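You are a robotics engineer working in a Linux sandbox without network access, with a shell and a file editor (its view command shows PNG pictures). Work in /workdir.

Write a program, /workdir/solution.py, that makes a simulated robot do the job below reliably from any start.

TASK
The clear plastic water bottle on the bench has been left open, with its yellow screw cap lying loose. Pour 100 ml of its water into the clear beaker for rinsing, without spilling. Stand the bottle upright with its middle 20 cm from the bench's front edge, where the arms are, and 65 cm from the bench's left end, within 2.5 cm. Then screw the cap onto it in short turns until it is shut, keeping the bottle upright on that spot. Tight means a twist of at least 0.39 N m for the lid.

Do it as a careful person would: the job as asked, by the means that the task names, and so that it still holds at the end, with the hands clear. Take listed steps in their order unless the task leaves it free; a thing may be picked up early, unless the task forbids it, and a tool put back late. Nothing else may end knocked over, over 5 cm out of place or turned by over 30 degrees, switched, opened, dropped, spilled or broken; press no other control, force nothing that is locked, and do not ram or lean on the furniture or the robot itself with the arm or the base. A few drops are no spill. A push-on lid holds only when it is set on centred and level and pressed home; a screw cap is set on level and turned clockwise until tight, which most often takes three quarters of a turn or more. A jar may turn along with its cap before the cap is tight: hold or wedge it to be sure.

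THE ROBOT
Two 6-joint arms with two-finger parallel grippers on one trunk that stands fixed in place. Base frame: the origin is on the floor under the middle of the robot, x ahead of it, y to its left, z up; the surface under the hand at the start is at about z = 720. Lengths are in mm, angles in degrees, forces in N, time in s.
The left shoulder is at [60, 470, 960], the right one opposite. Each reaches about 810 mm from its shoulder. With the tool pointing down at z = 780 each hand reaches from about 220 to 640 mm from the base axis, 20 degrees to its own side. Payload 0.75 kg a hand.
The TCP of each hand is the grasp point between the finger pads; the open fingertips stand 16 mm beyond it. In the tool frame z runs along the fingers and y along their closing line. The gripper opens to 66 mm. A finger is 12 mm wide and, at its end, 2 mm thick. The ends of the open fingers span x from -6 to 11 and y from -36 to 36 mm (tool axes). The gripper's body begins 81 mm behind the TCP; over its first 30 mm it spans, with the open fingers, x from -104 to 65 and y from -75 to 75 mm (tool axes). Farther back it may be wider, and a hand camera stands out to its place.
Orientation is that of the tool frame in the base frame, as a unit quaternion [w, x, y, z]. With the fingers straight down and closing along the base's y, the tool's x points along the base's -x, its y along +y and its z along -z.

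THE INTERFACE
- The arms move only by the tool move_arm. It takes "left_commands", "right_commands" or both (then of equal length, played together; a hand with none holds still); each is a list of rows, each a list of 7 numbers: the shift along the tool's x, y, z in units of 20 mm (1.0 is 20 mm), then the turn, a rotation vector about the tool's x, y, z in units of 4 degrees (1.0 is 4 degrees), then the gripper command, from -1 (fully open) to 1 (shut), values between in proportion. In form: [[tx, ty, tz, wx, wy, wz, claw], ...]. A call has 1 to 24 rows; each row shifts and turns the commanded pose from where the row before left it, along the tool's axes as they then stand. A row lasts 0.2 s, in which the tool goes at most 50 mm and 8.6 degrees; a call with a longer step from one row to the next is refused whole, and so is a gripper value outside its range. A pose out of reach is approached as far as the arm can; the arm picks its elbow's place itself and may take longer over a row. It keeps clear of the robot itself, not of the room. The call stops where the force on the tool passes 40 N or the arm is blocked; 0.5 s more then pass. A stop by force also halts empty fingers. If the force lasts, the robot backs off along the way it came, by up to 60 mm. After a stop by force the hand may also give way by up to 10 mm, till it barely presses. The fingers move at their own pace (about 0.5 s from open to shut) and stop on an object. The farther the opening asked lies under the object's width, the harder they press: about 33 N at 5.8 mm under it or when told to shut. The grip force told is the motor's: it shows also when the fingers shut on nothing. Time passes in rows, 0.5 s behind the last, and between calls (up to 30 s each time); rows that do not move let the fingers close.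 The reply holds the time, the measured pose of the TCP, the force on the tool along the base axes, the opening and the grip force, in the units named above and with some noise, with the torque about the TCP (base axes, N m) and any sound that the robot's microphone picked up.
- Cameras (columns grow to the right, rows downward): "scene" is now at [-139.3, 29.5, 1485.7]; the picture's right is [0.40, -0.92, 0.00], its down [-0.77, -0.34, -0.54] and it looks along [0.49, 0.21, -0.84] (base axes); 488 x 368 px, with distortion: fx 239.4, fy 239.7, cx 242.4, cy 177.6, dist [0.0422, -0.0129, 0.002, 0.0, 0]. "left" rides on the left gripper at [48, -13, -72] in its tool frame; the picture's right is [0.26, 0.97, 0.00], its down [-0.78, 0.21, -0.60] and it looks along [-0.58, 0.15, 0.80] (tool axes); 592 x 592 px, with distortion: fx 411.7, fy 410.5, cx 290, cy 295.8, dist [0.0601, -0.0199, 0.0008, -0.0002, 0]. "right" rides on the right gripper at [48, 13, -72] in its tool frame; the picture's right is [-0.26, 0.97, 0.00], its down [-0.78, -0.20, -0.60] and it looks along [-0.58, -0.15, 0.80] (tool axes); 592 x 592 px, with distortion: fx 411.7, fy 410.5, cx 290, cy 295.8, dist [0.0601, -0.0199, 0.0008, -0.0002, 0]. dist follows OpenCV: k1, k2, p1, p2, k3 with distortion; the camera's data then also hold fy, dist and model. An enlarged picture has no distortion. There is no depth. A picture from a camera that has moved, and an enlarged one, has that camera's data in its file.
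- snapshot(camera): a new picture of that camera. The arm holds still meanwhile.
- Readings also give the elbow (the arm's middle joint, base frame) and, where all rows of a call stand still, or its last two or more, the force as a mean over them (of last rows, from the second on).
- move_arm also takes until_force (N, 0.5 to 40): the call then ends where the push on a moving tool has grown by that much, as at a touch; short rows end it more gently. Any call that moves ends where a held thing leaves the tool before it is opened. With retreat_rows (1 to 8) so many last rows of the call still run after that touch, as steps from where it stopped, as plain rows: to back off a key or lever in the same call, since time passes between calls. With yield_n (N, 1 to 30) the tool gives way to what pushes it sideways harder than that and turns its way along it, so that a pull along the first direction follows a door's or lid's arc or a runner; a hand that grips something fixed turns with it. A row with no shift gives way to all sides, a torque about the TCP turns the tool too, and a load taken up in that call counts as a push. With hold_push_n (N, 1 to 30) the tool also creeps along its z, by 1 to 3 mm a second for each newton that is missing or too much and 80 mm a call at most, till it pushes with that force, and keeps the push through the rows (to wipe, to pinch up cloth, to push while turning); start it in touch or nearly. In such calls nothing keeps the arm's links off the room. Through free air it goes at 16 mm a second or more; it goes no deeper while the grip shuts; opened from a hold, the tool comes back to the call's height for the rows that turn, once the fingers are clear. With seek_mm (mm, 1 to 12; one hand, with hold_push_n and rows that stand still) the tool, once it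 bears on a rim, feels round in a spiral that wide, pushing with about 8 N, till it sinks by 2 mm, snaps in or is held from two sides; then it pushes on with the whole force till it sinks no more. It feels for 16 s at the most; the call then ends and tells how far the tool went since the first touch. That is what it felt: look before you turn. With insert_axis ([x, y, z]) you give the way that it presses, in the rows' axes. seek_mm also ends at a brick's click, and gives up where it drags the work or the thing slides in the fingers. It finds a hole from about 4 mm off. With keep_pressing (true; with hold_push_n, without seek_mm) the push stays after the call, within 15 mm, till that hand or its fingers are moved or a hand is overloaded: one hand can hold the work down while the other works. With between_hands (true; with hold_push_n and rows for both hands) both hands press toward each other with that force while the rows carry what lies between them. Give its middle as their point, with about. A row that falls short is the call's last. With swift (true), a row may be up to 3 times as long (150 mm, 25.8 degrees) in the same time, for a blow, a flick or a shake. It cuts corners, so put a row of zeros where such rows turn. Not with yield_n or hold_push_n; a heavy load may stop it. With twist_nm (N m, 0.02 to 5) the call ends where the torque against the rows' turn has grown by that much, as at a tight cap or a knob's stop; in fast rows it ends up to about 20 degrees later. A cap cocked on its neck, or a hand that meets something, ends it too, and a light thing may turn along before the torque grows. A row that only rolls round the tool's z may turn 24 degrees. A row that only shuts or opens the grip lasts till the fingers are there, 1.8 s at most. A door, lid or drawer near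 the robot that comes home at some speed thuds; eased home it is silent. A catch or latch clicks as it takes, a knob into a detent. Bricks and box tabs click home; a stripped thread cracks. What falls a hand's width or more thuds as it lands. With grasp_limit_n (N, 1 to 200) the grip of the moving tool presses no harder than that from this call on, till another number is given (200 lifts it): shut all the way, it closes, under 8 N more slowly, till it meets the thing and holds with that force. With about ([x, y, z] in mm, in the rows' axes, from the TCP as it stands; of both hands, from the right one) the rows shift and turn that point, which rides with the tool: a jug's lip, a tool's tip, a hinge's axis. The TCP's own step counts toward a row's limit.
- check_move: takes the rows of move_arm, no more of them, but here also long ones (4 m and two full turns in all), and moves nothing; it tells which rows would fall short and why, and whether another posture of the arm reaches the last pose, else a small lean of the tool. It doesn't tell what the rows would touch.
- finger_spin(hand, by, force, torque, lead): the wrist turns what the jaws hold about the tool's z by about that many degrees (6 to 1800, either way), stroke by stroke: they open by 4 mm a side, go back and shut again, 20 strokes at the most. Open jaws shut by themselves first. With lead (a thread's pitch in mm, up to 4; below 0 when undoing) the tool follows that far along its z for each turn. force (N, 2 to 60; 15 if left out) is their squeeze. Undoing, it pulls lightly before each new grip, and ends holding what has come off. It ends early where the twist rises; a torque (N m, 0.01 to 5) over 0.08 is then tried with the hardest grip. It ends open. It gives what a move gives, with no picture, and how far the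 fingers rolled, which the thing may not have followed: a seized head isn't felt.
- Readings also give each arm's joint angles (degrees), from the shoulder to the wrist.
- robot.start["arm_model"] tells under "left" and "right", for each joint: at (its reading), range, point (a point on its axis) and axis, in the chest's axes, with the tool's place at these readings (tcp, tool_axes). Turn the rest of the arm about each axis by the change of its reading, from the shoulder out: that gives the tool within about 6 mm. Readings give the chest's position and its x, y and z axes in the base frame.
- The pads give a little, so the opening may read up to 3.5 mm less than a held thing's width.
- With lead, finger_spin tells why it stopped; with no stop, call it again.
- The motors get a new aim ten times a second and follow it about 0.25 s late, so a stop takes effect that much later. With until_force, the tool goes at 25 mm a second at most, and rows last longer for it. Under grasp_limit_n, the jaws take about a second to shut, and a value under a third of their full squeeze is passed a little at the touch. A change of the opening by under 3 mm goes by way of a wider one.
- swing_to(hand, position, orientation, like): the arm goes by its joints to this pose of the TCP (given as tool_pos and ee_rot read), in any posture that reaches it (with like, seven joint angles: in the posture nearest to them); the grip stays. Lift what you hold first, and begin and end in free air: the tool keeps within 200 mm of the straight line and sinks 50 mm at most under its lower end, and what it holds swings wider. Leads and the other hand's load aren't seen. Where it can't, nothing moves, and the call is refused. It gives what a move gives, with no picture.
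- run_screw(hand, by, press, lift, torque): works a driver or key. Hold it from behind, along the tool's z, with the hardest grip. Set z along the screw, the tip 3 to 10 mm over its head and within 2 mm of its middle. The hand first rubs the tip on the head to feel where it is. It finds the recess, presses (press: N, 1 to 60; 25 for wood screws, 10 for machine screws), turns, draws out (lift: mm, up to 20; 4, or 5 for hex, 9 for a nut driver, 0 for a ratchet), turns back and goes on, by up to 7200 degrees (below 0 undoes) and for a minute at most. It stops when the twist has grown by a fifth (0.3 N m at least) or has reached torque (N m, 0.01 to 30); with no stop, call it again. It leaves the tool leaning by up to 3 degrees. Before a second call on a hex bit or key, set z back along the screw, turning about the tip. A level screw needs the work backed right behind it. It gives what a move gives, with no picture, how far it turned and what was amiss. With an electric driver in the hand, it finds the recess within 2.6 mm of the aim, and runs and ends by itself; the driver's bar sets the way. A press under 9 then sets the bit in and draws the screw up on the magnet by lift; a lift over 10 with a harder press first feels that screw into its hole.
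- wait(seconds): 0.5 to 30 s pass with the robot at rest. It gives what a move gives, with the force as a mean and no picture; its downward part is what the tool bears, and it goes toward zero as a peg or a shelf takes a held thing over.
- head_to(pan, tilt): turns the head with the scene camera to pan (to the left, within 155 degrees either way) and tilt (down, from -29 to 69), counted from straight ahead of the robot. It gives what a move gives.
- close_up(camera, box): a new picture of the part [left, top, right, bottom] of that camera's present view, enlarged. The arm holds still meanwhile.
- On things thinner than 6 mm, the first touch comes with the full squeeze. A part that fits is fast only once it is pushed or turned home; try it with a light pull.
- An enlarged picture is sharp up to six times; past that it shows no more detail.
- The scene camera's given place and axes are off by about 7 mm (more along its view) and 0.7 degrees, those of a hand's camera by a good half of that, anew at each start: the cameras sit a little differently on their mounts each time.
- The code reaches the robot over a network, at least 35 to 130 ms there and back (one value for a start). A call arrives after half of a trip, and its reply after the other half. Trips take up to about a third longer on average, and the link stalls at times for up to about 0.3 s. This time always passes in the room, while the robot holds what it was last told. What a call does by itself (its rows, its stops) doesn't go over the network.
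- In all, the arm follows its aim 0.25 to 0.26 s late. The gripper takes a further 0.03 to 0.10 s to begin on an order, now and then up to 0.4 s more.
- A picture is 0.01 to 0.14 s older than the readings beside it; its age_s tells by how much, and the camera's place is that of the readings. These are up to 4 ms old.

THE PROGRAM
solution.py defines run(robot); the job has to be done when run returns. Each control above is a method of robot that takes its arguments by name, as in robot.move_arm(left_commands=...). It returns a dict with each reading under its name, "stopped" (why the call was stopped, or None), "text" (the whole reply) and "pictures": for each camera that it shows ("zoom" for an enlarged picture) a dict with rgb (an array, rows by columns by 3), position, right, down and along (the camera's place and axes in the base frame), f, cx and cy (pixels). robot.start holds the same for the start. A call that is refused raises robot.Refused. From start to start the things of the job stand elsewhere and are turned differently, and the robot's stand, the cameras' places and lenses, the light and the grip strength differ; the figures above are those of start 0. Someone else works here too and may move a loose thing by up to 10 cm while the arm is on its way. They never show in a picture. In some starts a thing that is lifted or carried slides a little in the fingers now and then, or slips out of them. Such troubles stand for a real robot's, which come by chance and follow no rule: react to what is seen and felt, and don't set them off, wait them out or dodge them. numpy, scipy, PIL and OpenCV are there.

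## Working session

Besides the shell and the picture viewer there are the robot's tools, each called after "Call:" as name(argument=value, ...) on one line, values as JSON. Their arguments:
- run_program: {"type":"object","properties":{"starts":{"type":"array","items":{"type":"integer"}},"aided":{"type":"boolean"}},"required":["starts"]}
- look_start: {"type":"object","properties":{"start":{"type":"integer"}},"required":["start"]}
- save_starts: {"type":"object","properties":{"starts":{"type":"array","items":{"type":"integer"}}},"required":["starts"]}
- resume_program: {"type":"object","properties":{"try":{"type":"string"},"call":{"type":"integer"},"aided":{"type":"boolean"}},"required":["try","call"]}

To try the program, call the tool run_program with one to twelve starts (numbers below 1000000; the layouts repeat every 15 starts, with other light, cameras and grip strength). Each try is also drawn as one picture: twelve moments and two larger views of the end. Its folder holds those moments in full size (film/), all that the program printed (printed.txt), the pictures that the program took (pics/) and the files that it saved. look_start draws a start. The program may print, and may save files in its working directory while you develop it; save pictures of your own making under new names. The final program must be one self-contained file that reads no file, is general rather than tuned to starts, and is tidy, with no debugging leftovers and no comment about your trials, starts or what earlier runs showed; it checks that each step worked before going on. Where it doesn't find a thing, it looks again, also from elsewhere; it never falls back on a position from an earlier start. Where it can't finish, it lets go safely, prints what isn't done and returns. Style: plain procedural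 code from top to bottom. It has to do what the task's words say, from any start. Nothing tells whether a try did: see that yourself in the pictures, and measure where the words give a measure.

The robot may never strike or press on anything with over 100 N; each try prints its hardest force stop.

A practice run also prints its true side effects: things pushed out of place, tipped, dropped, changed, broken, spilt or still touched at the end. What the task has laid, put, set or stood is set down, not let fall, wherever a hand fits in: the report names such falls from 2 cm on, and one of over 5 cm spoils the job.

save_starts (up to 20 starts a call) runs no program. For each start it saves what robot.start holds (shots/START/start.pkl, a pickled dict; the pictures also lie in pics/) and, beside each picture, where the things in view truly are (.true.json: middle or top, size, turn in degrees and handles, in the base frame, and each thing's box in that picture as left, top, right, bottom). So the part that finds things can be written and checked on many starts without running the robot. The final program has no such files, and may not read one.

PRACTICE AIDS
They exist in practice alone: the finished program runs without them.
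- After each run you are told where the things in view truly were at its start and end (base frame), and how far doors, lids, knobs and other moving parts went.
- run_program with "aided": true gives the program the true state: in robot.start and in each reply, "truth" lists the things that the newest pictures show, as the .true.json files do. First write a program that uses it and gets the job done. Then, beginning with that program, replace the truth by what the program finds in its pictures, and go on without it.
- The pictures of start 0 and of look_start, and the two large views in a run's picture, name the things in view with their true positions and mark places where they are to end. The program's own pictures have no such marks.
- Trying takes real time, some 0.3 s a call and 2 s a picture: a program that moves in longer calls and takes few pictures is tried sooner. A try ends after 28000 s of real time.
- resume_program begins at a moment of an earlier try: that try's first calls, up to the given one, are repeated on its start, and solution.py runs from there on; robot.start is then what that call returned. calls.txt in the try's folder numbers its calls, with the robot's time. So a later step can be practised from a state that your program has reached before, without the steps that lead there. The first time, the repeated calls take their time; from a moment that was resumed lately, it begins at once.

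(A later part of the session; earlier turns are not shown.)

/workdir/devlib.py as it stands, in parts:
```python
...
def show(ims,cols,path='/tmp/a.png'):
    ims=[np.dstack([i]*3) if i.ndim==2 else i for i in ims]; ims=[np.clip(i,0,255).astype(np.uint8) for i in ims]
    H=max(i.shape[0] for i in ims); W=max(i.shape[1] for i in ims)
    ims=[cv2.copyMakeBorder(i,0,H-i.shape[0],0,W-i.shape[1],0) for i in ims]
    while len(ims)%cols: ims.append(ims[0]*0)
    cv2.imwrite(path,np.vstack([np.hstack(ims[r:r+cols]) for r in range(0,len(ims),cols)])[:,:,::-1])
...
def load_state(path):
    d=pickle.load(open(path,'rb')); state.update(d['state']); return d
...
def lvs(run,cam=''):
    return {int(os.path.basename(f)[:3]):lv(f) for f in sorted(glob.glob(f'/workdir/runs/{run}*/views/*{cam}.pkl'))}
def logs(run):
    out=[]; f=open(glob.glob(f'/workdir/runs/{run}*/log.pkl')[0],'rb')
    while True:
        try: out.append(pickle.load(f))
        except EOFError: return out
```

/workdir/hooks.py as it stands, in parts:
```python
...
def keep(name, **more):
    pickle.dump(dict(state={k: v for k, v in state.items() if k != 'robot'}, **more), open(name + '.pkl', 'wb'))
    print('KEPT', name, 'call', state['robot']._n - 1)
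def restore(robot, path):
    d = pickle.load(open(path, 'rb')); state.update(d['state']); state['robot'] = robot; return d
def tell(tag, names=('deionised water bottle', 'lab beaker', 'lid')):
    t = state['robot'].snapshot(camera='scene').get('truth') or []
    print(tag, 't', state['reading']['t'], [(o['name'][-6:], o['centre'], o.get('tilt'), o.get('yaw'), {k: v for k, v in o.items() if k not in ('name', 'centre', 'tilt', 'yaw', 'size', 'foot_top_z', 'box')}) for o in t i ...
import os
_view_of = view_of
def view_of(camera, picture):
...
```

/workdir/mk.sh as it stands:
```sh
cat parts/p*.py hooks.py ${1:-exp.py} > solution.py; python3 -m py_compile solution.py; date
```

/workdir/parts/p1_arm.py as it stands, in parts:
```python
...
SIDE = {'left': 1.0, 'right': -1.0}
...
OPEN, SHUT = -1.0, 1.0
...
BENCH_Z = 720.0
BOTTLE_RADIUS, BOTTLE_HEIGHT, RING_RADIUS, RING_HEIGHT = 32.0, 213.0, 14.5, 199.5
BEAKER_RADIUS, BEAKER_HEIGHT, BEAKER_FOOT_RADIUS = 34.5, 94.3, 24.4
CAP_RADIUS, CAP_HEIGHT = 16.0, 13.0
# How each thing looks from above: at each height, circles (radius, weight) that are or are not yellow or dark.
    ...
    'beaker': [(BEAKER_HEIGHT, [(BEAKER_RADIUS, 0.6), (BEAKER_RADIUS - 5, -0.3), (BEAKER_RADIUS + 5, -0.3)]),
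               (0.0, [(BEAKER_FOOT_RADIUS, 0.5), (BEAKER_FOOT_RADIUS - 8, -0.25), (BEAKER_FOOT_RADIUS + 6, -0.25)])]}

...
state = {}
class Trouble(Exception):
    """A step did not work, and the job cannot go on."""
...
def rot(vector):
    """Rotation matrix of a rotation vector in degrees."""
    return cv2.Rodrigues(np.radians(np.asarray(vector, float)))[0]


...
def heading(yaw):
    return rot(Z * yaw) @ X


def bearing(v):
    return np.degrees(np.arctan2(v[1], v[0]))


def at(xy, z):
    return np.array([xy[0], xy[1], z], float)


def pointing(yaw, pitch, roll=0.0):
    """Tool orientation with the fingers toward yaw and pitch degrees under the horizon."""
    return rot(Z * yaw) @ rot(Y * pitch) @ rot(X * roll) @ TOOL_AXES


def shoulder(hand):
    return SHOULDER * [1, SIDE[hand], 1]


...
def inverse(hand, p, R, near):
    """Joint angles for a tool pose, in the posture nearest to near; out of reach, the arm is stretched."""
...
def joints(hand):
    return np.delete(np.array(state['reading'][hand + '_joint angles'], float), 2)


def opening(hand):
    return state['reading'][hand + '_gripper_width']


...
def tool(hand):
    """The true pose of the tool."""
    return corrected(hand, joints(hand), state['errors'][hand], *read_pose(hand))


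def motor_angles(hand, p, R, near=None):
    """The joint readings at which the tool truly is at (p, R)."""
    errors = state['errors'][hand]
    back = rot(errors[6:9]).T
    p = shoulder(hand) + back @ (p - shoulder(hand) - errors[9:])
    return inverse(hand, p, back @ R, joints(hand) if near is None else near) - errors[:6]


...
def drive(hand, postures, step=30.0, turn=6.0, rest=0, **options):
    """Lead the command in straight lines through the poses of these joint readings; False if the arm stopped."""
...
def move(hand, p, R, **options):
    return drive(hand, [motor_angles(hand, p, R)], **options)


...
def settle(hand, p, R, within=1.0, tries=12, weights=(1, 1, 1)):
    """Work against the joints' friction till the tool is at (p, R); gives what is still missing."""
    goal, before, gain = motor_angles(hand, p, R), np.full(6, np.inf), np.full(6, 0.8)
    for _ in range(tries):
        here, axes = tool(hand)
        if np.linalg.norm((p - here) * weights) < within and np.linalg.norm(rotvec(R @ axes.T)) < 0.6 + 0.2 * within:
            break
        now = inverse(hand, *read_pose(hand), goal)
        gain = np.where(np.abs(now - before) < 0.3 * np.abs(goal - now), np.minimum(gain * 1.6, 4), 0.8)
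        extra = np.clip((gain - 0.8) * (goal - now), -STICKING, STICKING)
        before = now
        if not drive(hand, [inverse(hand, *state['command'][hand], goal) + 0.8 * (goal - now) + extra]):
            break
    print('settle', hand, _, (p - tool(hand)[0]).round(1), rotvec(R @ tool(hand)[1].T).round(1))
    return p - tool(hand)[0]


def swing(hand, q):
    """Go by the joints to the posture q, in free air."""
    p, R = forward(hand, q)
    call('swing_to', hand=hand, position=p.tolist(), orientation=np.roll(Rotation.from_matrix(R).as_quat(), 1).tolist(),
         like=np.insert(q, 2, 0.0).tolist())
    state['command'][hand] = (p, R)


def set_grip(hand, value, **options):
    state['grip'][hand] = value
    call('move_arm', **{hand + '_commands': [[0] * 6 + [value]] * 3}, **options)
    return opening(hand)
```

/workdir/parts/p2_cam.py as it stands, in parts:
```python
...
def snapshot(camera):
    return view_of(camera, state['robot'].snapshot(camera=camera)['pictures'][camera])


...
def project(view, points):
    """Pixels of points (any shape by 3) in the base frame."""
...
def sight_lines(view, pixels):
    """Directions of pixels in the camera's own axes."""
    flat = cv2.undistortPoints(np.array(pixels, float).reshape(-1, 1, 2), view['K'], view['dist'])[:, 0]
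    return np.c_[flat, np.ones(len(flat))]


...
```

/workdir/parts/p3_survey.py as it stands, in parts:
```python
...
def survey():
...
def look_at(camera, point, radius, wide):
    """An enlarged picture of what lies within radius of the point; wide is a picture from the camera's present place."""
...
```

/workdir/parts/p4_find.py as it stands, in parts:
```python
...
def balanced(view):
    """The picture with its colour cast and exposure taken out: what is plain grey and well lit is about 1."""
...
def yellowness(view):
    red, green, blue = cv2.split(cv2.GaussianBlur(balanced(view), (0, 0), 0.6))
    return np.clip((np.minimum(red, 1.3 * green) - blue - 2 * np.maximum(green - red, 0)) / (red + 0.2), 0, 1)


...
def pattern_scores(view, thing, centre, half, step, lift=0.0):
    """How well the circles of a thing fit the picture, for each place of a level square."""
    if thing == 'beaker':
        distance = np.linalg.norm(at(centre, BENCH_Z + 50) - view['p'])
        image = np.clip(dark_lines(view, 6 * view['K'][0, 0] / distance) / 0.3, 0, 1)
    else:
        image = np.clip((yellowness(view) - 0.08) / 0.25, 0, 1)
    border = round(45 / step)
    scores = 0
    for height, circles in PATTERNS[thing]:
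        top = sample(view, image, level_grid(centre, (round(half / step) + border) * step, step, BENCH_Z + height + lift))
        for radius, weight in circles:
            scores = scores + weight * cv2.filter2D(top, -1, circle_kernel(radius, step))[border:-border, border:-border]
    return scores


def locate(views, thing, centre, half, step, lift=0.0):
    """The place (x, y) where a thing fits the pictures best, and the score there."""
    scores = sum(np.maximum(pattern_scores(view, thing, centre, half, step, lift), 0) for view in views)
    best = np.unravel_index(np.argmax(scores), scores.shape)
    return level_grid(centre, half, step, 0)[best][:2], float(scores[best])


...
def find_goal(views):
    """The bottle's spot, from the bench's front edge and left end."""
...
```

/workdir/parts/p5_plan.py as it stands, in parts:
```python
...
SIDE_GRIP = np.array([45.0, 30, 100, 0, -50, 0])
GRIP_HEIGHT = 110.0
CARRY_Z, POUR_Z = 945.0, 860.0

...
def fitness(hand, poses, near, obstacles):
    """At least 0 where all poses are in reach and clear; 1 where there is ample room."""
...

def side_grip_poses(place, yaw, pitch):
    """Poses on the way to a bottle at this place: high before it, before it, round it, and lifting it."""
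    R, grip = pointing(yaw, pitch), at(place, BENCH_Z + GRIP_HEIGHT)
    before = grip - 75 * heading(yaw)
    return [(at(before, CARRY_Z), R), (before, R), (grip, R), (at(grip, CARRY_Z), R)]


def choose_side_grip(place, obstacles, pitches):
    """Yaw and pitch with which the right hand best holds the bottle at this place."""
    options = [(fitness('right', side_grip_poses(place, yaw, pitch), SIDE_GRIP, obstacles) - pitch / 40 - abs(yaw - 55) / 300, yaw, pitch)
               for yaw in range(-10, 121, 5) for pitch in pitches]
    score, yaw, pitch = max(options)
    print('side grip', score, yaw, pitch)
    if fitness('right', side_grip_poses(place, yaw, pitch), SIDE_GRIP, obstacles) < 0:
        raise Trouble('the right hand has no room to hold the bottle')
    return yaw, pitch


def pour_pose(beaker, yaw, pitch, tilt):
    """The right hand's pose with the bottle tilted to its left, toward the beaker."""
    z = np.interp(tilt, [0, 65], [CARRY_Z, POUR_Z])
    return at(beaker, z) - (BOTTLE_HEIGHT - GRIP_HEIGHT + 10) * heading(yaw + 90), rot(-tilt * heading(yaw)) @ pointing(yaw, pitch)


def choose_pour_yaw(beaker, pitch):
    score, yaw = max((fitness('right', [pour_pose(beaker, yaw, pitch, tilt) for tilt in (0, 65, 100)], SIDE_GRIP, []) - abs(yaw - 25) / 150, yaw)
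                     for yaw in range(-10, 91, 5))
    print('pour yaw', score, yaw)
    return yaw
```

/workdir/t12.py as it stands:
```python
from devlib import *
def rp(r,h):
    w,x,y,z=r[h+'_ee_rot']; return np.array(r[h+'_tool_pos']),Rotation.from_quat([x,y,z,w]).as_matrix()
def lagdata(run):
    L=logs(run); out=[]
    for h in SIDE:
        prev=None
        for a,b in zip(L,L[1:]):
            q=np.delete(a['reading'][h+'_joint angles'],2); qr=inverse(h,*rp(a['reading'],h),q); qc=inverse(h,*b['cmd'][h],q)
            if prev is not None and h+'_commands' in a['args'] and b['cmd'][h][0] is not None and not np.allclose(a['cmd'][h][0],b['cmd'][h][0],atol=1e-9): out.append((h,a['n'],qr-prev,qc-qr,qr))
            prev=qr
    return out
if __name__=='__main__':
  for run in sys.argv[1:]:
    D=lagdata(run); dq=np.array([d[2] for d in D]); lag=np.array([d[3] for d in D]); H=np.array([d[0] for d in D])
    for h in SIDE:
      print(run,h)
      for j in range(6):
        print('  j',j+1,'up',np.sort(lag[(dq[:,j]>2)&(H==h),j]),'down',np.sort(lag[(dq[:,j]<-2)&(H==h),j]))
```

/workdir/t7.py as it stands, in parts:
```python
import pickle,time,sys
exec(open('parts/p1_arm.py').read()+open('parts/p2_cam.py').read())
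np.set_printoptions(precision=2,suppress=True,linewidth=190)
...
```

```bash
cd /workdir && python3 - <<'EOF'
s=open('parts/p1_arm.py').read()
s=s.replace("""               (0.0, [(BEAKER_FOOT_RADIUS, 0.5), (BEAKER_FOOT_RADIUS - 8, -0.25), (BEAKER_FOOT_RADIUS + 6, -0.25)])]}""",
"""               (1.5, [(BEAKER_FOOT_RADIUS, 0.5), (BEAKER_FOOT_RADIUS - 8, -0.25), (BEAKER_FOOT_RADIUS + 6, -0.25)])],
    'beaker foot': [(1.5, [(BEAKER_FOOT_RADIUS + off, weight) for off, weight in ((-2.8, -0.5), (-1.3, 0.5), (1.3, 0.5), (2.8, -0.5))])]}
SURE = {'bottle': 0.45, 'cap': 0.75, 'beaker': 0.35}""")
s=s.replace("34.5, 94.3, 24.4","34.5, 94.3, 24.0")
s=s.replace("CAP_RADIUS, CAP_HEIGHT = 16.0, 13.0","BEAKER_BORE, BEAKER_FLOOR, MENISCUS = 32.6, 2.3, 1.1\nCAP_RADIUS, CAP_HEIGHT = 16.0, 13.0")
s=s.replace("def swing(hand, q):",'''def glide(hand, p, R, step=6.0, within=1.0, weights=(1, 1, 1)):
    """Go to (p, R) in short steps that keep to the straight line."""
    start = tool(hand)[0]
    parts = int(np.ceil(np.linalg.norm(p - start) / step))
    for point in np.linspace(start, p, parts + 1)[1:-1]:
        settle(hand, point, R, 2 * within, 3, weights)
    return settle(hand, p, R, within, 12, weights)


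def swing(hand, q):''')
s=s.replace("    print('settle', hand, _,","    if tries > 3: print('settle', hand, _,")
open('parts/p1_arm.py','w').write(s)
s=open('parts/p4_find.py').read()
s=s.replace("if thing == 'beaker':","if 'beaker' in thing:")
open('parts/p4_find.py','w').write(s)
s=open('parts/p5_plan.py').read()
s=s[:s.index('def side_grip_poses')].replace("CARRY_Z, POUR_Z = 945.0, 860.0","HIGH_Z, CARRY_Z, POUR_Z = 1010.0, 945.0, 862.0\nTOP_GRIP = np.array([50.0, 30, 70, 0, 60, 0])\nLEAN = 20.0\nCAP_IN_HAND = np.array([1.0, 0.0, 11.0])")
s+='''def side_grip_poses(place, yaw, pitch):
    """Poses on the way to a bottle at this place: high before it, before it, round it, and lifting it."""
    R, grip = pointing(yaw, pitch), at(place, BENCH_Z + GRIP_HEIGHT)
    before = grip - 75 * heading(yaw)
    return [(at(before, HIGH_Z), R), (before, R), (grip, R), (at(grip, CARRY_Z), R)]


def beaker_obstacle():
    return state['beaker'], BEAKER_RADIUS + 5, BEAKER_HEIGHT


def best_side_grip(place, pitch):
    """The fitness and the yaw of the right hand's best hold on a bottle at this place."""
    options = [(fitness('right', side_grip_poses(place, yaw, pitch), SIDE_GRIP, [beaker_obstacle()]), yaw) for yaw in range(-10, 121, 5)]
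    return max(options, key=lambda option: option[0] - abs(option[1] - 60) / 300)


def cap_pose(centre, yaw):
    """The left hand's pose round a level cap whose middle is at centre."""
    R = pointing(yaw, 90 - LEAN)
    return centre - R @ CAP_IN_HAND, R


def best_cap_grip(place, obstacles):
    """The fitness and the yaw of the left hand's best hold on a cap that lies at this place."""
    outward = bearing(place - shoulder('left')[:2])
    options = [(fitness('left', [cap_pose(at(place, z), outward + turn) for z in (BENCH_Z + CAP_HEIGHT / 2, 850)], TOP_GRIP, obstacles), turn)
               for turn in range(-120, 121, 10)]
    fit, turn = max(options, key=lambda option: option[0] - abs(option[1]) / 400)
    return fit, outward + turn


'''
open('parts/p5_plan.py','w').write(s)
EOF
cat > parts/p6_job.py <<'EOF'
# ---------------------------------------------------------------- the job

def find(thing):
    """Where a thing is now."""
    place, score = locate([look_at('scene', [450, 0, 760], 380, state['wide'])], thing, (470, 0), 330, 1.5)
    print('find', thing, place, score)
    if score < SURE[thing]:
        raise Trouble(f'the {thing} was not found')
    return place


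def take_bottle():
    place, state['beaker'] = find('bottle'), find('beaker')
    pitch = max((0, 10, 20), key=lambda pitch: min(best_side_grip(spot, pitch)[0] for spot in (place, state['goal'])) - abs(pitch - 10) / 30)
    fit, yaw = best_side_grip(place, pitch)
    print('side grip', fit, yaw, pitch)
    high, before, grip, lifted = side_grip_poses(place, yaw, pitch)
    swing('right', motor_angles('right', *high, SIDE_GRIP))
    move('right', *before)
    settle('right', *before, within=3)
    place, score = locate([snapshot('right')], 'bottle', place, 30, 0.3); print(place, score)
    p, R = side_grip_poses(place, yaw, pitch)[2]
    move('right', p - 30 * heading(yaw), R)
    settle('right', p - 30 * heading(yaw), R, within=0.8, weights=(1, 1, .3))
    place, score = locate([snapshot('right')], 'bottle', place, 30, 0.3); print(place, score)
    p, R = side_grip_poses(place, yaw, pitch)[2]
    glide('right', p, R, weights=(1, 1, 0.4))
    print(locate([snapshot('right')], 'bottle', place, 30, 0.3))
    print('grip', set_grip('right', SHUT), state['reading']['right_gripper_force'])
    place, score = locate([snapshot('right')], 'bottle', place, 30, 0.3); print(place, score)
    p, R = tool('right')
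    state.update(pitch=pitch, ring=R.T @ (at(place, BENCH_Z + RING_HEIGHT) - p)); print('ring', state['ring'])
    tell('gripped')
    move('right', *lifted, step=15)
    settle('right', *lifted, within=4)
    snapshot('right')
    tell('lifted')


def take_cap():
    move('right', at((430, -230), CARRY_Z), pointing(40, state['pitch']), step=20, turn=4)
    place = find('cap')
    fit, yaw = best_cap_grip(place, [beaker_obstacle()])
    print('cap grip', fit, yaw)
    swing('left', motor_angles('left', *cap_pose(at(place, 900), yaw), TOP_GRIP))
    set_grip('left', -0.5)
    for z in (770, 745):
        move('left', *cap_pose(at(place, z), yaw))
        settle('left', *cap_pose(at(place, z), yaw), within=1.5)
        place, score = locate([snapshot('left')], 'cap', place, 30, 0.3); print(place, score)
    glide('left', *cap_pose(at(place, BENCH_Z + CAP_HEIGHT / 2), yaw), step=4)
    print(state['reading']['left_force'])
    snapshot('left')
    print('grip', set_grip('left', SHUT), state['reading']['left_gripper_force'])
    snapshot('left')
    tell('cap gripped')
    move('left', *cap_pose(at(place, 800), yaw), step=15)
    snapshot('left')
    tell('cap lifted')
    move('left', *cap_pose(at(state['goal'] + [-40, 180], 990), yaw), step=20)


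def stand_bottle():
    fit, yaw = best_side_grip(state['goal'], state['pitch'])
    print('stand', fit, yaw)
    R = pointing(yaw, state['pitch'])
    p = at(state['goal'], BENCH_Z + RING_HEIGHT) - R @ state['ring']
    move('right', at(p, CARRY_Z), R, step=20, turn=4)
    move('right', p + 25 * Z, R, step=15)
    settle('right', p + 15 * Z, R, within=2)
    snapshot('right')
    for down in (10, 6, 3, 0, -2, -4):
        print(down, settle('right', p + down * Z, R, 1, 3), state['reading']['right_force'])
    tell('down')
    set_grip('right', OPEN)
    print(locate([snapshot('right')], 'bottle', state['goal'], 30, 0.3), state['goal'], tool('right')[0])
    tell('released')
    print('grip', set_grip('right', SHUT), state['reading']['right_gripper_force'])
    state['bottle'] = locate([snapshot('right')], 'bottle', state['goal'], 30, 0.3)[0]; print(state['bottle'])
    tell('held')


EOF
cat > exp.py <<'EOF'


def run(robot):
    d = restore(robot, '/workdir/runs/010_start8/survey.pkl')
    state['goal'] = find_goal(d['views'])
    for stage in (take_bottle, take_cap, stand_bottle):
        stage(); keep(stage.__name__)
    place = state['bottle']; yaw = bearing(place - shoulder('left')[:2])
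    for z in (990, 965):
        move('left', *cap_pose(at(place, z), yaw), step=20)
        settle('left', *cap_pose(at(place, z), yaw))
        print(locate([snapshot('left')], 'bottle', place, 30, 0.3))
    keep('over')
EOF
python3 - <<'EOF'
s=open('/workdir/hooks.py').read()
a=s.index('def tell'); b=s.index('import os')
s=s[:a]+'''def tell(tag, names=('deionised water bottle', 'lab beaker', 'lid')):
    if 'truth' not in state['robot'].start: return
    t = state['robot'].snapshot(camera='scene').get('truth') or []
    print('  T', tag, state['reading']['t'], *['%s %s tilt %s yaw %s;' % (o['name'][-6:], o['centre'], o.get('tilt'), o.get('yaw')) for o in t if o['name'] in names])
'''+s[b:]
open('/workdir/hooks.py','w').write(s)
EOF
./mk.sh
```

```text
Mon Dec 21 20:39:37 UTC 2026
```

Call:
resume_program(try="010_start8", call=52, aided=true)

```text
start 8: the program ran to its end; ended at 175 s after 121 calls; force stops 1, the hardest at 40 N; side effects: water bottle is still touched; water bottle/cap is still touched; picture: runs/011_start8/film.png
truly, at the start (base frame, mm): deionised water bottle middle [612.0, -98.0, 826.0], turned 11.0 degrees; lab beaker middle [477.0, 108.0, 767.0], turned 6.0 degrees; bench top top [610.0, -320.0, 720.0], turned -90.0 degrees; lid middle [390.0, 100.0, 726.0], turned -90.0 degrees; sponge middle [570.0, 230.0, 735.0]; connector part middle [624.0, -786.0, 761.0], turned -94.0 degrees; board two forty-two socket contacts middle [648.0, -743.0, 749.0], slid to -0.0 (shut 0.0, open 2.0); circuit board middle [662.0, -744.0, 749.0], turned -94.0 degrees; tweezers middle [582.0, -939.0, 724.0], turned -90.0 degrees; tweezer leaf middle [577.0, -932.0, 724.0], turned to -0.0 degrees (shut 0.0, open 4.0)
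truly, at the end (base frame, mm): deionised water bottle middle [452.0, 12.0, 827.0], turned 26.0 degrees; lab beaker middle [477.0, 108.0, 767.0], turned 6.0 degrees; bench top top [610.0, -320.0, 720.0], turned -90.0 degrees; lid middle [449.0, 13.0, 965.0], turned -112.0 degrees; tester switch middle [657.0, 0.0, 746.0], turned to -12.0 degrees (shut -12.0, open 12.0); test button middle [700.0, 18.0, 776.0], slid to -0.0 (shut 0.0, open 3.0); sponge middle [570.0, 230.0, 735.0]; creased connector part middle [609.0, -190.0, 736.0], turned -105.0 degrees; continuity tester middle [720.0, 60.0, 748.0], turned -90.0 degrees; lot card middle [590.0, -300.0, 721.0], turned -95.0 degrees; parts scale tare button middle [814.0, -125.0, 739.0], slid to -0.0 (shut 0.0, open 2.0); connector part middle [773.0, -230.0, 739.0], turned -87.0 degrees; connector part middle [604.0, -385.0, 736.0], turned -98.0 degrees; connector part middle [773.0, -276.0, 739.0], turned -93.0 degrees; part tray middle [750.0, -300.0, 724.0], turned -90.0 degrees
truly, parts that move: board two forty-two socket contacts slides from 0 (shut) to 2 (open) mm: -0 at the start, -0 to -0 on the way, -0 at the end; tweezer leaf turns from 0 (shut) to 4 (open) degrees: -0 at the start, -0 to -0 on the way, -0 at the end; ioniser fan turns from 0 (shut) to 360 (open) degrees: -0 at the start, -0 to -0 on the way, -0 at the end; ioniser switch turns from -12 (shut) to 12 (open) degrees: -12 at the start, -12 to -12 on the way, -12 at the end; tester socket contacts slides from 0 (shut) to 2 (open) mm: -0 at the start, -0 to -0 on the way, -0 at the end; test button slides from 0 (shut) to 3 (open) mm: -0 at the start, -0 to -0 on the way, -0 at the end; tester switch turns from -12 (shut) to 12 (open) degrees: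 -12 at the start, -12 to -12 on the way, -12 at the end; parts scale tare button slides from 0 (shut) to 2 (open) mm: -0 at the start, -0 to -0 on the way, -0 at the end
88208
find beaker [485. 105.] 0.7117121815681458
side grip 0.5856592043564167 40 10
settle right 1 [-0.8  0.8  1.7] [ 0.1 -0.   0.4]
[ 614.9 -103.8] 0.6395259499549866
settle right 3 [-0.1 -0.4  1.8] [ 0.1 -0.3 -0. ]
[ 615.2 -103.8] 0.7361133694648743
settle right 1 [ 0.3  0.8 -0.4] [-0.3 -0.2  0.3]
(array([ 615.8, -103.5]), 0.5873509049415588)
grip 58.8 32.2
[ 616.4 -102.9] 0.6418720483779907
ring [-88.03   0.77 -13.53]
  T gripped 90.9 bottle [612.0, -98.0, 826.0] tilt 0 yaw 11.0; beaker [477.0, 108.0, 767.0] tilt 0 yaw 6.0;
settle right 3 [ 1.6 -0.3  1.7] [ 0.3 -0.2 -0.3]
  T lifted 96.0 bottle [612.0, -97.0, 939.0] tilt 1 yaw 12.0; beaker [477.0, 108.0, 767.0] tilt 0 yaw 6.0;
KEPT take_bottle call 28
find cap [396.5  97.5] 0.9459936022758484
cap grip 0.5643422930386411 -27.90673931789989
settle left 6 [-0.8 -0.5 -1.1] [0.1 0.  0.1]
[397.1  96. ] 0.9999998807907104
settle left 3 [-0.9  0.8  0.4] [-0.2 -0.   0.2]
[396.8  96.3] 0.996986448764801
settle left 11 [-0.6  0.4 -1.4] [ 0.3  0.1 -0.2]
[-0.4, -0.9, 17.7]
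grip 30.7 33.0
  T cap gripped 129.5 bottle [424.0, -229.0, 924.0] tilt 1 yaw 11.0; beaker [477.0, 108.0, 767.0] tilt 0 yaw 6.0; lid [392.0, 104.0, 726.0] tilt 0 yaw -89.0;
  T cap lifted 131.5 bottle [424.0, -229.0, 924.0] tilt 1 yaw 11.0; beaker [477.0, 108.0, 767.0] tilt 0 yaw 6.0; lid [392.0, 99.0, 804.0] tilt 2 yaw -91.0;
KEPT take_cap call 73
stand 0.9400508972175639 55
settle right 3 [ 0.2 -0.1  2. ] [ 0.2 -0.  -0.1]
10 [-0.77  0.88  2.57] [-4.1, -5.3, 3.6]
6 [ 0.94 -1.63 -0.64] [-7.3, -7.5, 5.4]
3 [-1.17  1.06  0.87] [-6.6, -8.7, 3.1]
0 [-0.05 -0.45 -0.65] [-7.1, -9.3, 8.1]
-2 [-0.83 -0.65 -2.54] [-4.7, -6.0, 7.7]
-4 [-0.93 -1.15 -4.35] [-3.6, -5.2, 11.1]
  T down 155.5 bottle [452.0, 12.0, 827.0] tilt 0 yaw 26.0; beaker [477.0, 108.0, 767.0] tilt 0 yaw 6.0; lid [407.0, 193.0, 996.0] tilt 2 yaw -91.0;
(array([457.53,   7.49]), 0.5921664237976074) [456.03   7.49] [456.47   6.6  830.42]
  T released 157.4 bottle [453.0, 12.0, 826.0] tilt 0 yaw 26.0; beaker [477.0, 108.0, 767.0] tilt 0 yaw 6.0; lid [407.0, 193.0, 997.0] tilt 2 yaw -91.0;
grip 58.9 31.7
[457.53   8.09]
  T held 159.3 bottle [453.0, 12.0, 827.0] tilt 0 yaw 26.0; beaker [477.0, 108.0, 767.0] tilt 0 yaw 6.0; lid [407.0, 193.0, 997.0] tilt 2 yaw -91.0;
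KEPT stand_bottle call 103
settle left 3 [ 0.2 -0.2 -0.5] [ 0.  -0.1 -0.1]
(array([457.53,   9.89]), 0.7080729603767395)
settle left 11 [0.6 0.3 0.1] [ 0.  -0.1 -0. ]
(array([457.83,   9.29]), 0.5449693202972412)
KEPT over call 121
```

```bash
cd /workdir && cat runs/011_start8/calls.txt | tail -n 2; grep -n stopp runs/011_start8/printed.txt; cat > t10.py <<'EOF'
from devlib import *
V=lvs('011','left'); print(list(V))
show([v['rgb'][::-1,::-1] for v in V.values()],4)
for a in logs('011'):
    if a['reading']['stopped'] or max(np.linalg.norm(a['reading'][h+'_force']) for h in SIDE)>16: print(a['n'],a['control'],a['reading']['stopped'],a['reading']['left_force'],a['reading']['right_force'],a['reading']['left_tool_pos'])
EOF
python3 t10.py; python3 t12.py 011
```

```text
172 174.9 s move_arm
173 175.0 s snapshot
[41, 46, 67, 69, 72, 109, 122]
17 move_arm None [2.9, 0.4, 0.3] [-12.8, -8.8, 7.2] [324.1, 497.8, 1068.6]
18 move_arm None [2.2, 0.5, -0.2] [-12.9, -9.1, 8.6] [324.0, 497.8, 1068.6]
19 move_arm None [2.9, 0.5, 0.2] [-12.5, -7.8, 7.0] [324.0, 497.8, 1068.6]
24 move_arm None [2.3, -0.3, 0.4] [14.3, 9.7, -13.2] [324.0, 498.0, 1068.6]
25 move_arm None [2.6, 0.5, 0.8] [9.4, 6.5, -11.8] [323.9, 498.0, 1068.6]
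26 move_arm None [2.1, 0.9, 0.2] [11.4, 6.9, -10.6] [323.9, 498.0, 1068.6]
30 move_arm None [2.8, 0.6, 0.3] [9.7, 6.9, -12.5] [323.9, 498.0, 1068.7]
32 swing_to None [-10.5, 13.0, 0.6] [8.5, 5.0, -12.7] [387.5, 110.9, 902.8]
33 move_arm None [-7.7, 9.1, 1.0] [8.5, 5.6, -12.7] [388.2, 109.8, 902.6]
61 move_arm None [3.7, -8.7, 14.3] [3.3, 1.4, -8.7] [390.4, 102.7, 737.1]
64 move_arm None [-5.9, 3.0, 14.8] [3.1, 1.2, -8.9] [390.3, 103.0, 737.2]
65 move_arm None [-6.9, 5.8, 15.2] [3.2, 1.0, -8.7] [390.4, 103.0, 737.3]
66 move_arm None [-0.4, -0.9, 17.7] [3.1, 1.8, -8.1] [390.9, 103.1, 737.6]
68 move_arm stopped in row 1 (left hand): the force on the tool passed its limit at 40 N (the readings are from after the stop); the commanded pose is now the measured one [-0.3, 1.2, 2.6] [1.1, -0.9, 0.0] [393.6, 107.8, 737.1]
71 move_arm None [9.8, -12.5, -8.7] [1.6, -0.8, 1.0] [394.3, 103.1, 814.1]
105 move_arm None [-19.0, 22.9, -9.9] [0.9, 0.3, 0.0] [449.2, 19.9, 1022.0]
106 move_arm None [-20.1, 24.6, -10.9] [0.5, 0.7, 0.4] [451.5, 15.8, 1001.9]
107 move_arm None [-11.9, 14.4, -4.2] [2.4, -0.3, -0.6] [452.2, 15.5, 1001.2]
110 move_arm None [21.4, -25.5, 6.5] [1.3, 0.8, -0.5] [451.5, 17.6, 972.7]
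113 move_arm None [-19.1, 22.2, -7.8] [0.8, 0.1, 0.0] [451.6, 14.6, 981.1]
011 left
  j 1 up [-0.13] down [0.16]
  j 2 up [-0.15  0.18  3.26  3.47] down [0.67 0.96]
  j 3 up [-1.18  0.06] down [-2.17]
  j 4 up [-0.27  0.33  0.59] down [-0.4  0.1]
  j 5 up [1.17 1.25 1.39] down [-0.29  0.13  0.76]
  j 6 up [-0.29  0.16] down [-0.11  0.31  0.32  0.81]
011 right
  j 1 up [0.14] down [0.38]
  j 2 up [-1.1  -0.79 -0.11 -0.01] down [-3.35 -3.27 -2.5 ]
  j 3 up [-0.22 -0.2 ] down [-1.8  -0.95]
  j 4 up [0.1  0.18 0.56 0.7 ] down [0.36]
  j 5 up [0.21 0.28 0.48] down [-0.59 -0.26 -0.07]
  j 6 up [-0.3] down [-1.36 -0.66 -0.4 ]
```

View /tmp/a.png

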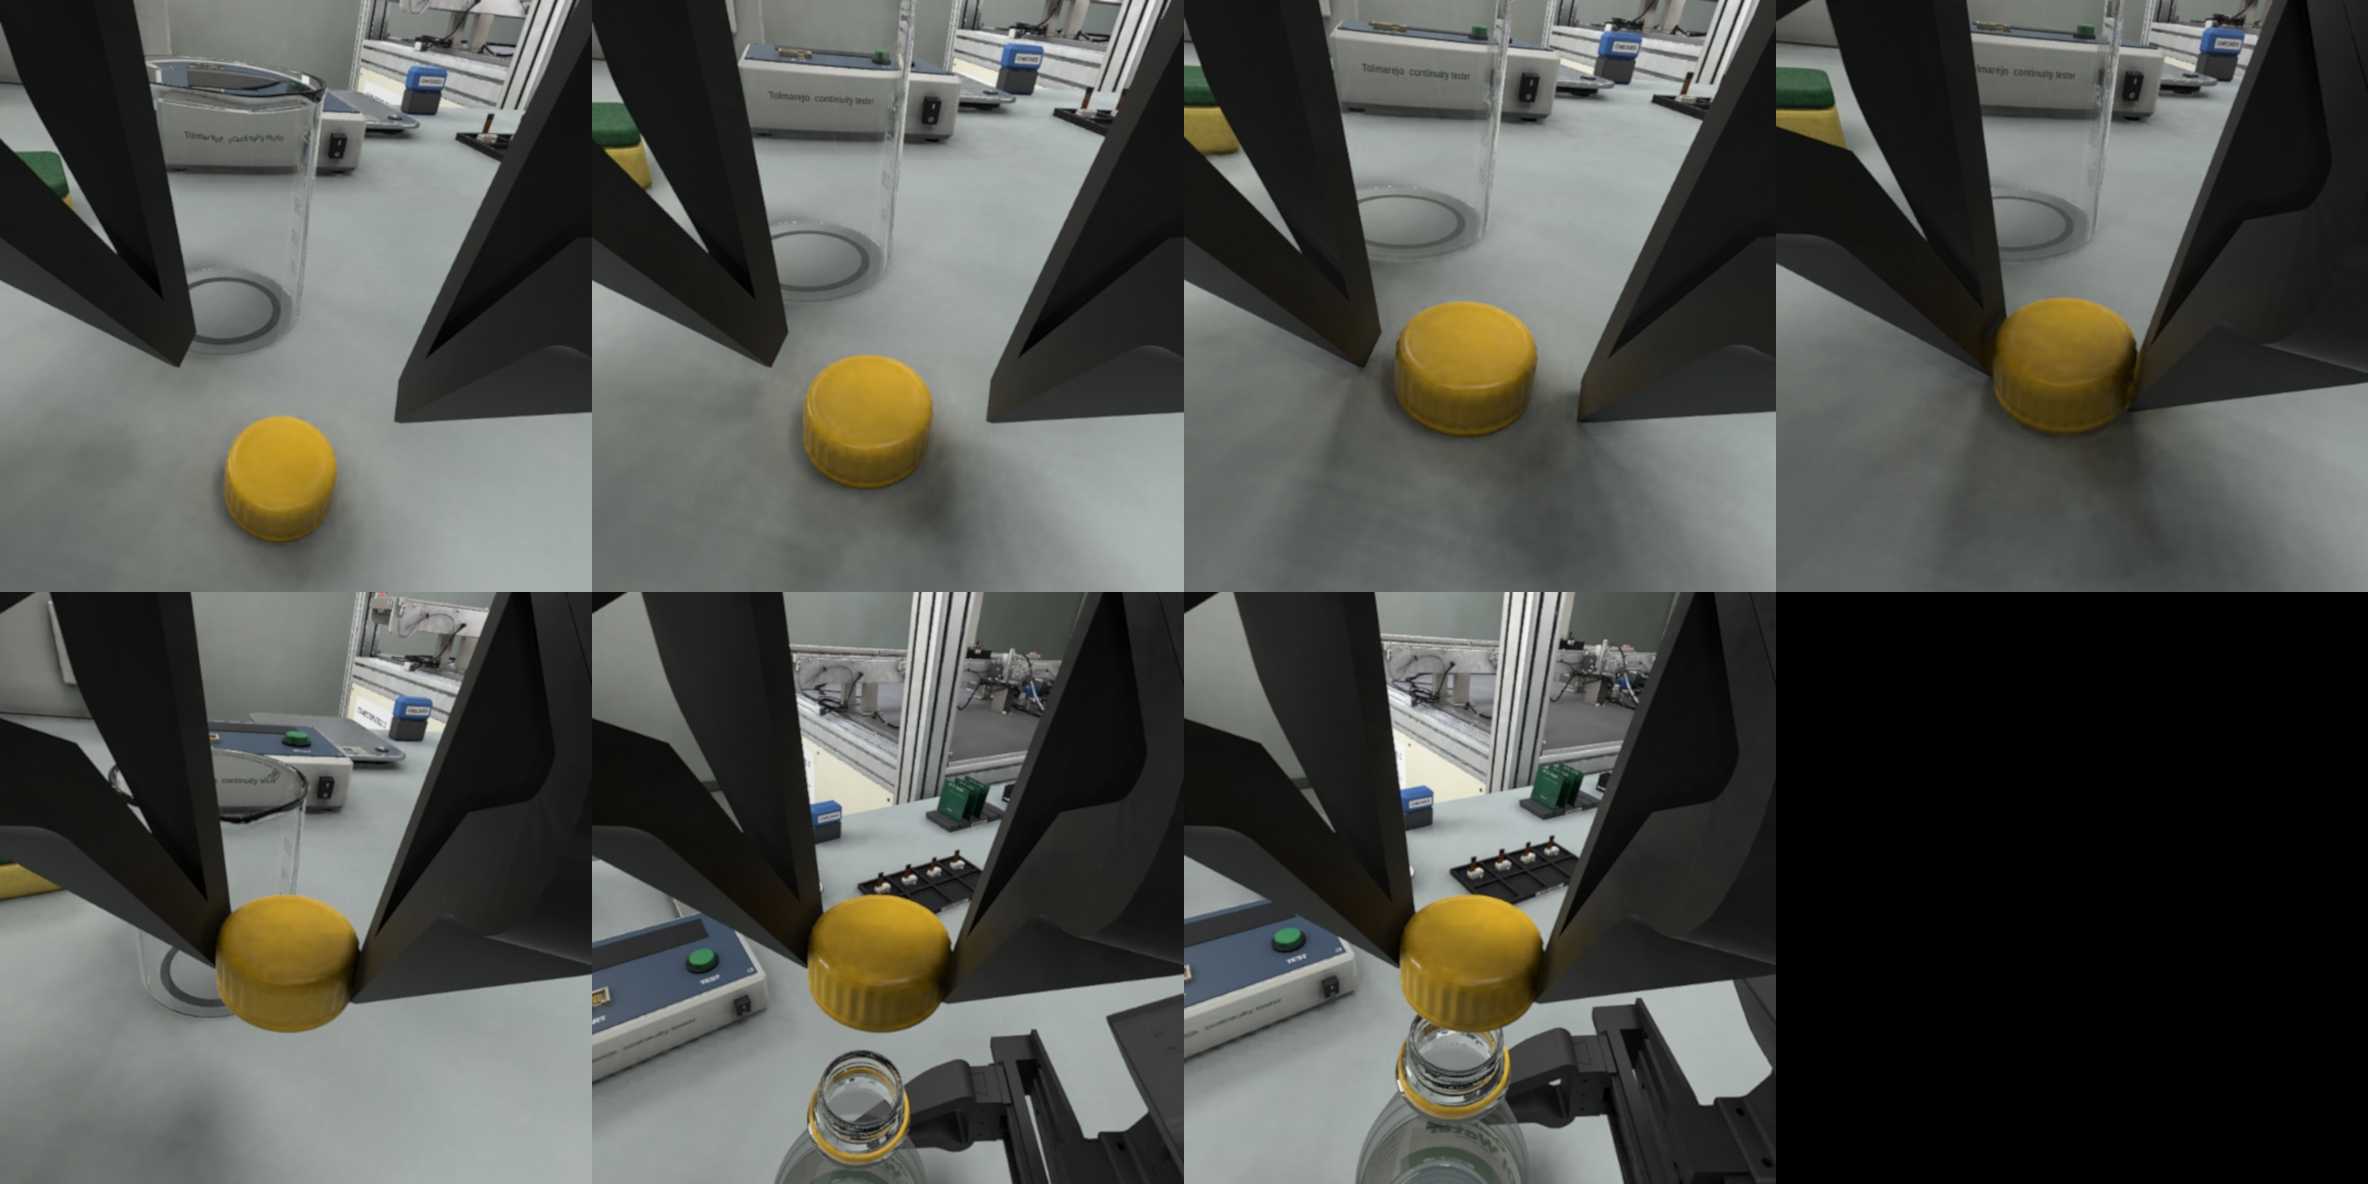

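```bash
cd /workdir
cat > t10.py <<'EOF'
from devlib import *
d=load_state('runs/011_start8/over.pkl')
V=lvs('011','left'); L={a['n']:a for a in logs('011')}
def toolpose(v):
    R0=rot([0,0,0]); Rc=np.array([[0.26,0.97,0],[-0.78,0.21,-0.60],[-0.58,0.15,0.8]]).T
    return None
def tp(n):
    k=max(m for m in L if m<n); state['reading']=L[k]['reading']; return tool('left')
for n,v in V.items():
    p,R=tp(n); v['pt'],v['Rt']=R.T@(v['p']-p),R.T@v['R']; v['tool']=(p,R); print(n,v['pt'],p,opening('left'))
v=V[41]
for px,y in (((178,367),24.75),((196,335),24.75),((395,421),-24.75),((400,380),-24.75)):
    ray=v['Rt']@sight_lines(v,[(591-px[0],591-px[1])])[0]; print(v['pt']+ray*(y-v['pt'][1])/ray[1])
a=np.radians(np.arange(0,360,5.)); C=np.c_[np.cos(a),np.sin(a),0*a]
def outline(v,near):
    m=(yellowness(v)>0.3)&(balanced(v)[...,0]>0.22)
    n,lab=cv2.connectedComponents(cv2.morphologyEx(m.astype(np.uint8),cv2.MORPH_OPEN,np.ones((5,5)))); u=project(v,near).round().astype(int)
    m=lab==lab[u[1],u[0]]; return m,(np.argwhere(m)[:,::-1]@C[:,:2].T).max(0)+.5
ims=[]
for n,v in V.items():
    p,R=v['tool']; c0=np.array([396.8,96.3,726.5]) if n<68 else p+R@CAP_IN_HAND
    m,obs=outline(v,c0); im=v['rgb'].copy(); im[m&~(cv2.erode(m.astype(np.uint8),np.ones((3,3)))>0)]=(255,0,0); u=project(v,c0).astype(int); ims.append(cv2.resize(im[u[1]-95:u[1]+95,u[0]-95:u[0]+95][::-1,::-1],None,fx=2.4,fy=2.4))
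    def res(x,S=((15.0,6.5),(16,5.3),(16,-6.5))):
        P=np.vstack([r*C+h*Z for r,h in S])@rot(R[:,1]*x[3]).T+x[:3]
        return (project(v,P)@C[:,:2].T).max(0)-obs
    f=least_squares(res,[*c0,0],loss='cauchy',f_scale=.5); print(n,f.x,R.T@(f.x[:3]-p),np.median(np.abs(f.fun)).round(2),f.fun[::4].round(1))
show(ims,4)
EOF
python3 t10.py
```

```text
41 [ 43.34 -14.33 -72.07] [394.83  99.32 781.8 ] 50.1
46 [ 43.64 -14.76 -72.13] [395.52  96.49 755.25] 50.1
67 [ 43.7  -14.55 -72.24] [394.93  97.18 738.61] 49.5
69 [ 43.62 -14.27 -72.18] [397.64 101.86 738.03] 30.7
72 [ 44.07 -14.48 -72.25] [398.22  96.99 815.53] 30.6
109 [ 43.61 -14.04 -72.23] [ 455.53   10.46 1001.16] 30.6
122 [ 43.39 -14.22 -72.5 ] [455.11   9.93 975.58] 30.6
[ 7.89 24.75 17.14]
[-1.95 24.75 18.38]
[ 12.78 -24.75   4.32]
[  4.12 -24.75   4.58]
41 [398.32  95.78 723.03  -2.72] [15.74 -1.39 56.82] 0.25 [-0.8  0.1  0.3  0.1 -0.1 -0.1 -0.3  0.   0.2  0.8 -0.8 -0.6  0.   0.3  0.3 -0.1 -0.9 -1.7]
46 [398.07  96.05 723.21  -2.41] [ 8.59  0.74 30.96] 0.32 [-0.2  0.6  0.2 -0.2 -0.1 -0.1 -0.4 -0.1  0.2  0.8 -0.9 -0.8 -0.   0.3  0.3 -0.3 -1.4 -2.2]
67 [397.93  96.57 724.71  -0.19] [ 2.04  0.91 14.06] 0.37 [ 0.1  1.8  1.3 -0.  -0.  -0.4 -0.3 -0.3  0.8  1.5 -0.7 -0.2  0.1  0.2  0.1 -0.1 -0.5 -1. ]
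69 [398.28 100.32 727.37   3.12] [ 2.41 -1.14 10.46] 1.19 [ -7.6  -3.4   1.5   1.6   0.3  -0.8  -0.2  -0.2  -8.5 -11.4  -7.8  -1.    1.8   0.5  -0.2  -0.2   0.1  -0.3]
72 [400.42  95.26 801.55  -2.07] [ 2.55 -0.41 14.03] 0.3 [-0.3  1.2  0.   0.5  0.1 -0.3 -0.6 -0.5  0.7  3.3  0.3 -0.2 -0.   0.1  0.1  0.  -0.8 -0.8]
109 [456.98   8.41 987.34   1.23] [ 2.37 -0.22 13.85] 0.32 [-1.1  1.   0.2  0.5 -1.6 -3.2 -3.1 -2.   0.7  2.5 -0.  -0.3 -0.   0.3  0.3 -0.1 -0.1 -0.3]
122 [456.4    7.8  961.8   -8.55] [ 2.4  -0.41 13.79] 0.69 [ 0.7  0.6 -0.6  0.8  1.7  0.  -0.8 -0.2  0.2  1.9 -1.3  0.1  2.2 -0.4  1.6 -3.   0.8 -1. ]
```

View /tmp/a.png

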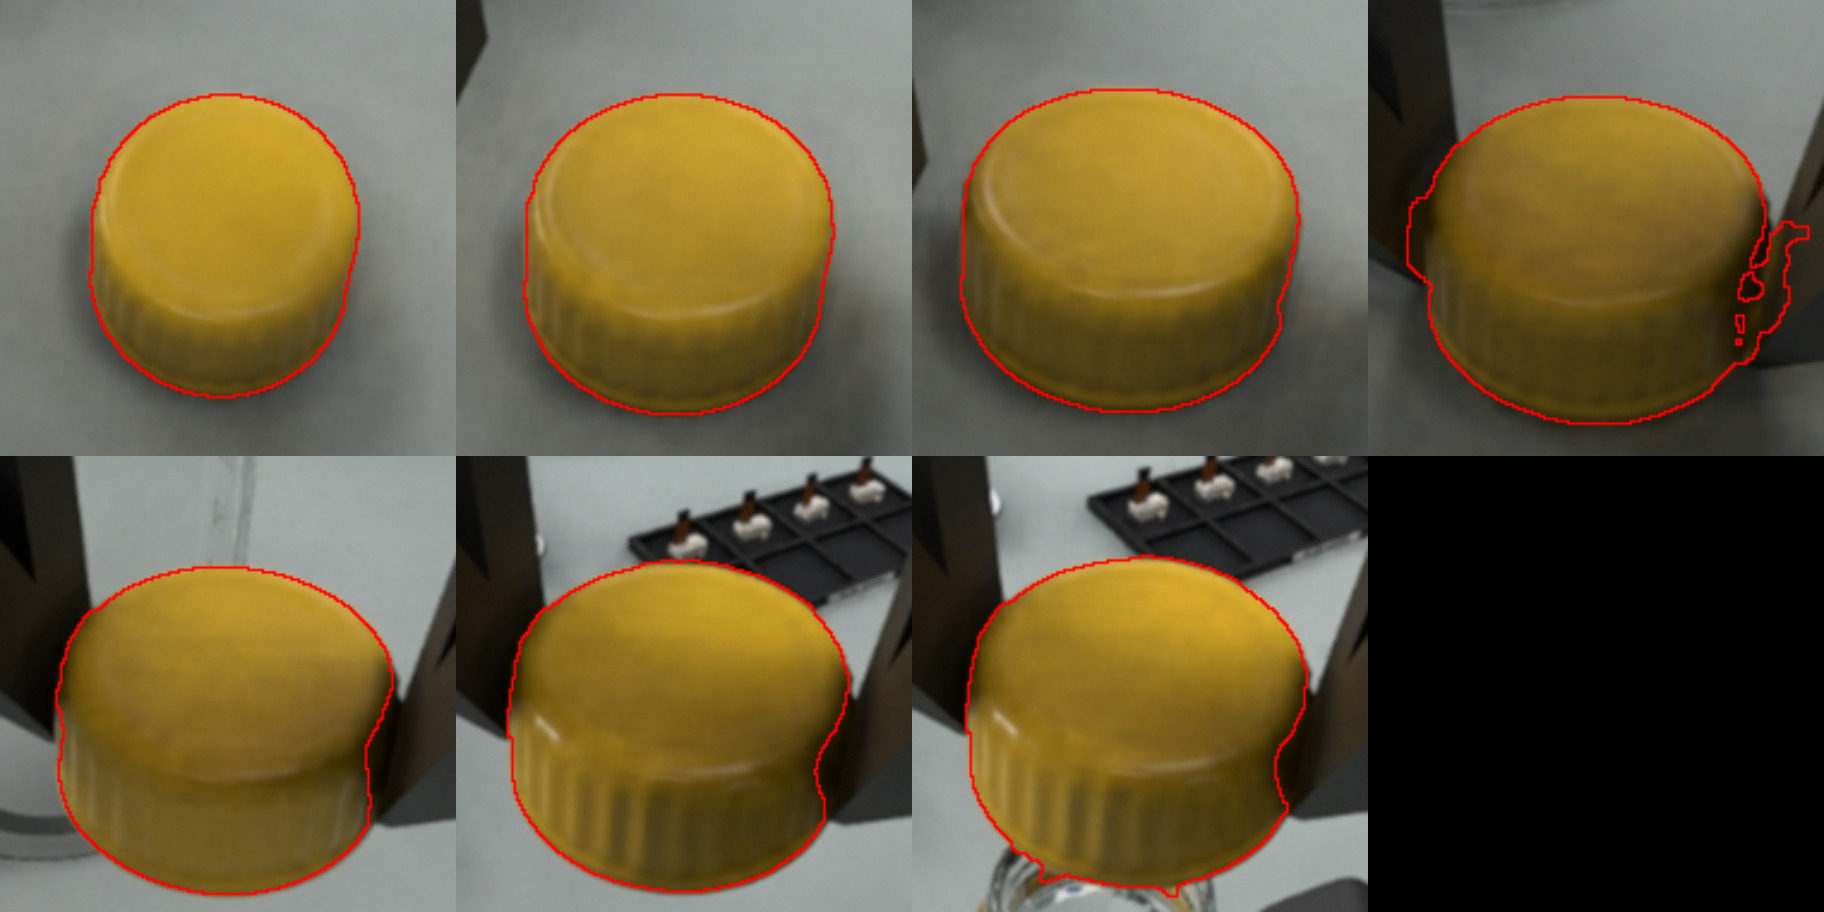

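```bash
cd /workdir && cat > exp.py <<'EOF'


def run(robot):
    global CAP_IN_HAND
    d = restore(robot, '/workdir/runs/011_start8/over.pkl')
    CAP_IN_HAND = np.array([1.4, -0.2, 12.0])
    place = np.array([457.6, 9.6]); yaw = bearing(place - shoulder('left')[:2])
    def report(tag):
        p, R = tool('left'); r = state['reading']
        print(tag, 'cap', p + R @ CAP_IN_HAND - at(place, 933), 'yaw %.1f' % (bearing(R[:, 2]) - yaw), 'F', r['left_force'], r['left_wrist_torque'], 'R', r['right_force'], r['right_wrist_torque'][2], opening('left'))
    move('left', *cap_pose(at(place, 962), yaw + 30), turn=4)
    settle('left', *cap_pose(at(place, 958), yaw + 30))
    print(locate([snapshot('left')], 'bottle', place, 30, 0.3))
    glide('left', *cap_pose(at(place, 943), yaw + 30), within=0.7)
    report('over'); tell('over')
    for z in np.arange(941, 927, -2):
        settle('left', *cap_pose(at(place, z), yaw + 30), 0.7, 2); report(z)
    tell('seated'); snapshot('left'); look_at('scene', at(place, 930), 40, state['wide'])
    keep('seated')
    for turn in range(20, -31, -10):
        p, R = state['command']['left']; c = p + R @ CAP_IN_HAND
        R = rot(-10 * Z) @ R
        drive('left', [inverse('left', c - R @ CAP_IN_HAND, R, joints('left'))], turn=3.4); report(turn)
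    tell('turned'); snapshot('left'); look_at('scene', at(place, 930), 40, state['wide'])
    print(state['reading']['text'])
    keep('turned')
EOF
./mk.sh
```

```text
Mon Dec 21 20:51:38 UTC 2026
```

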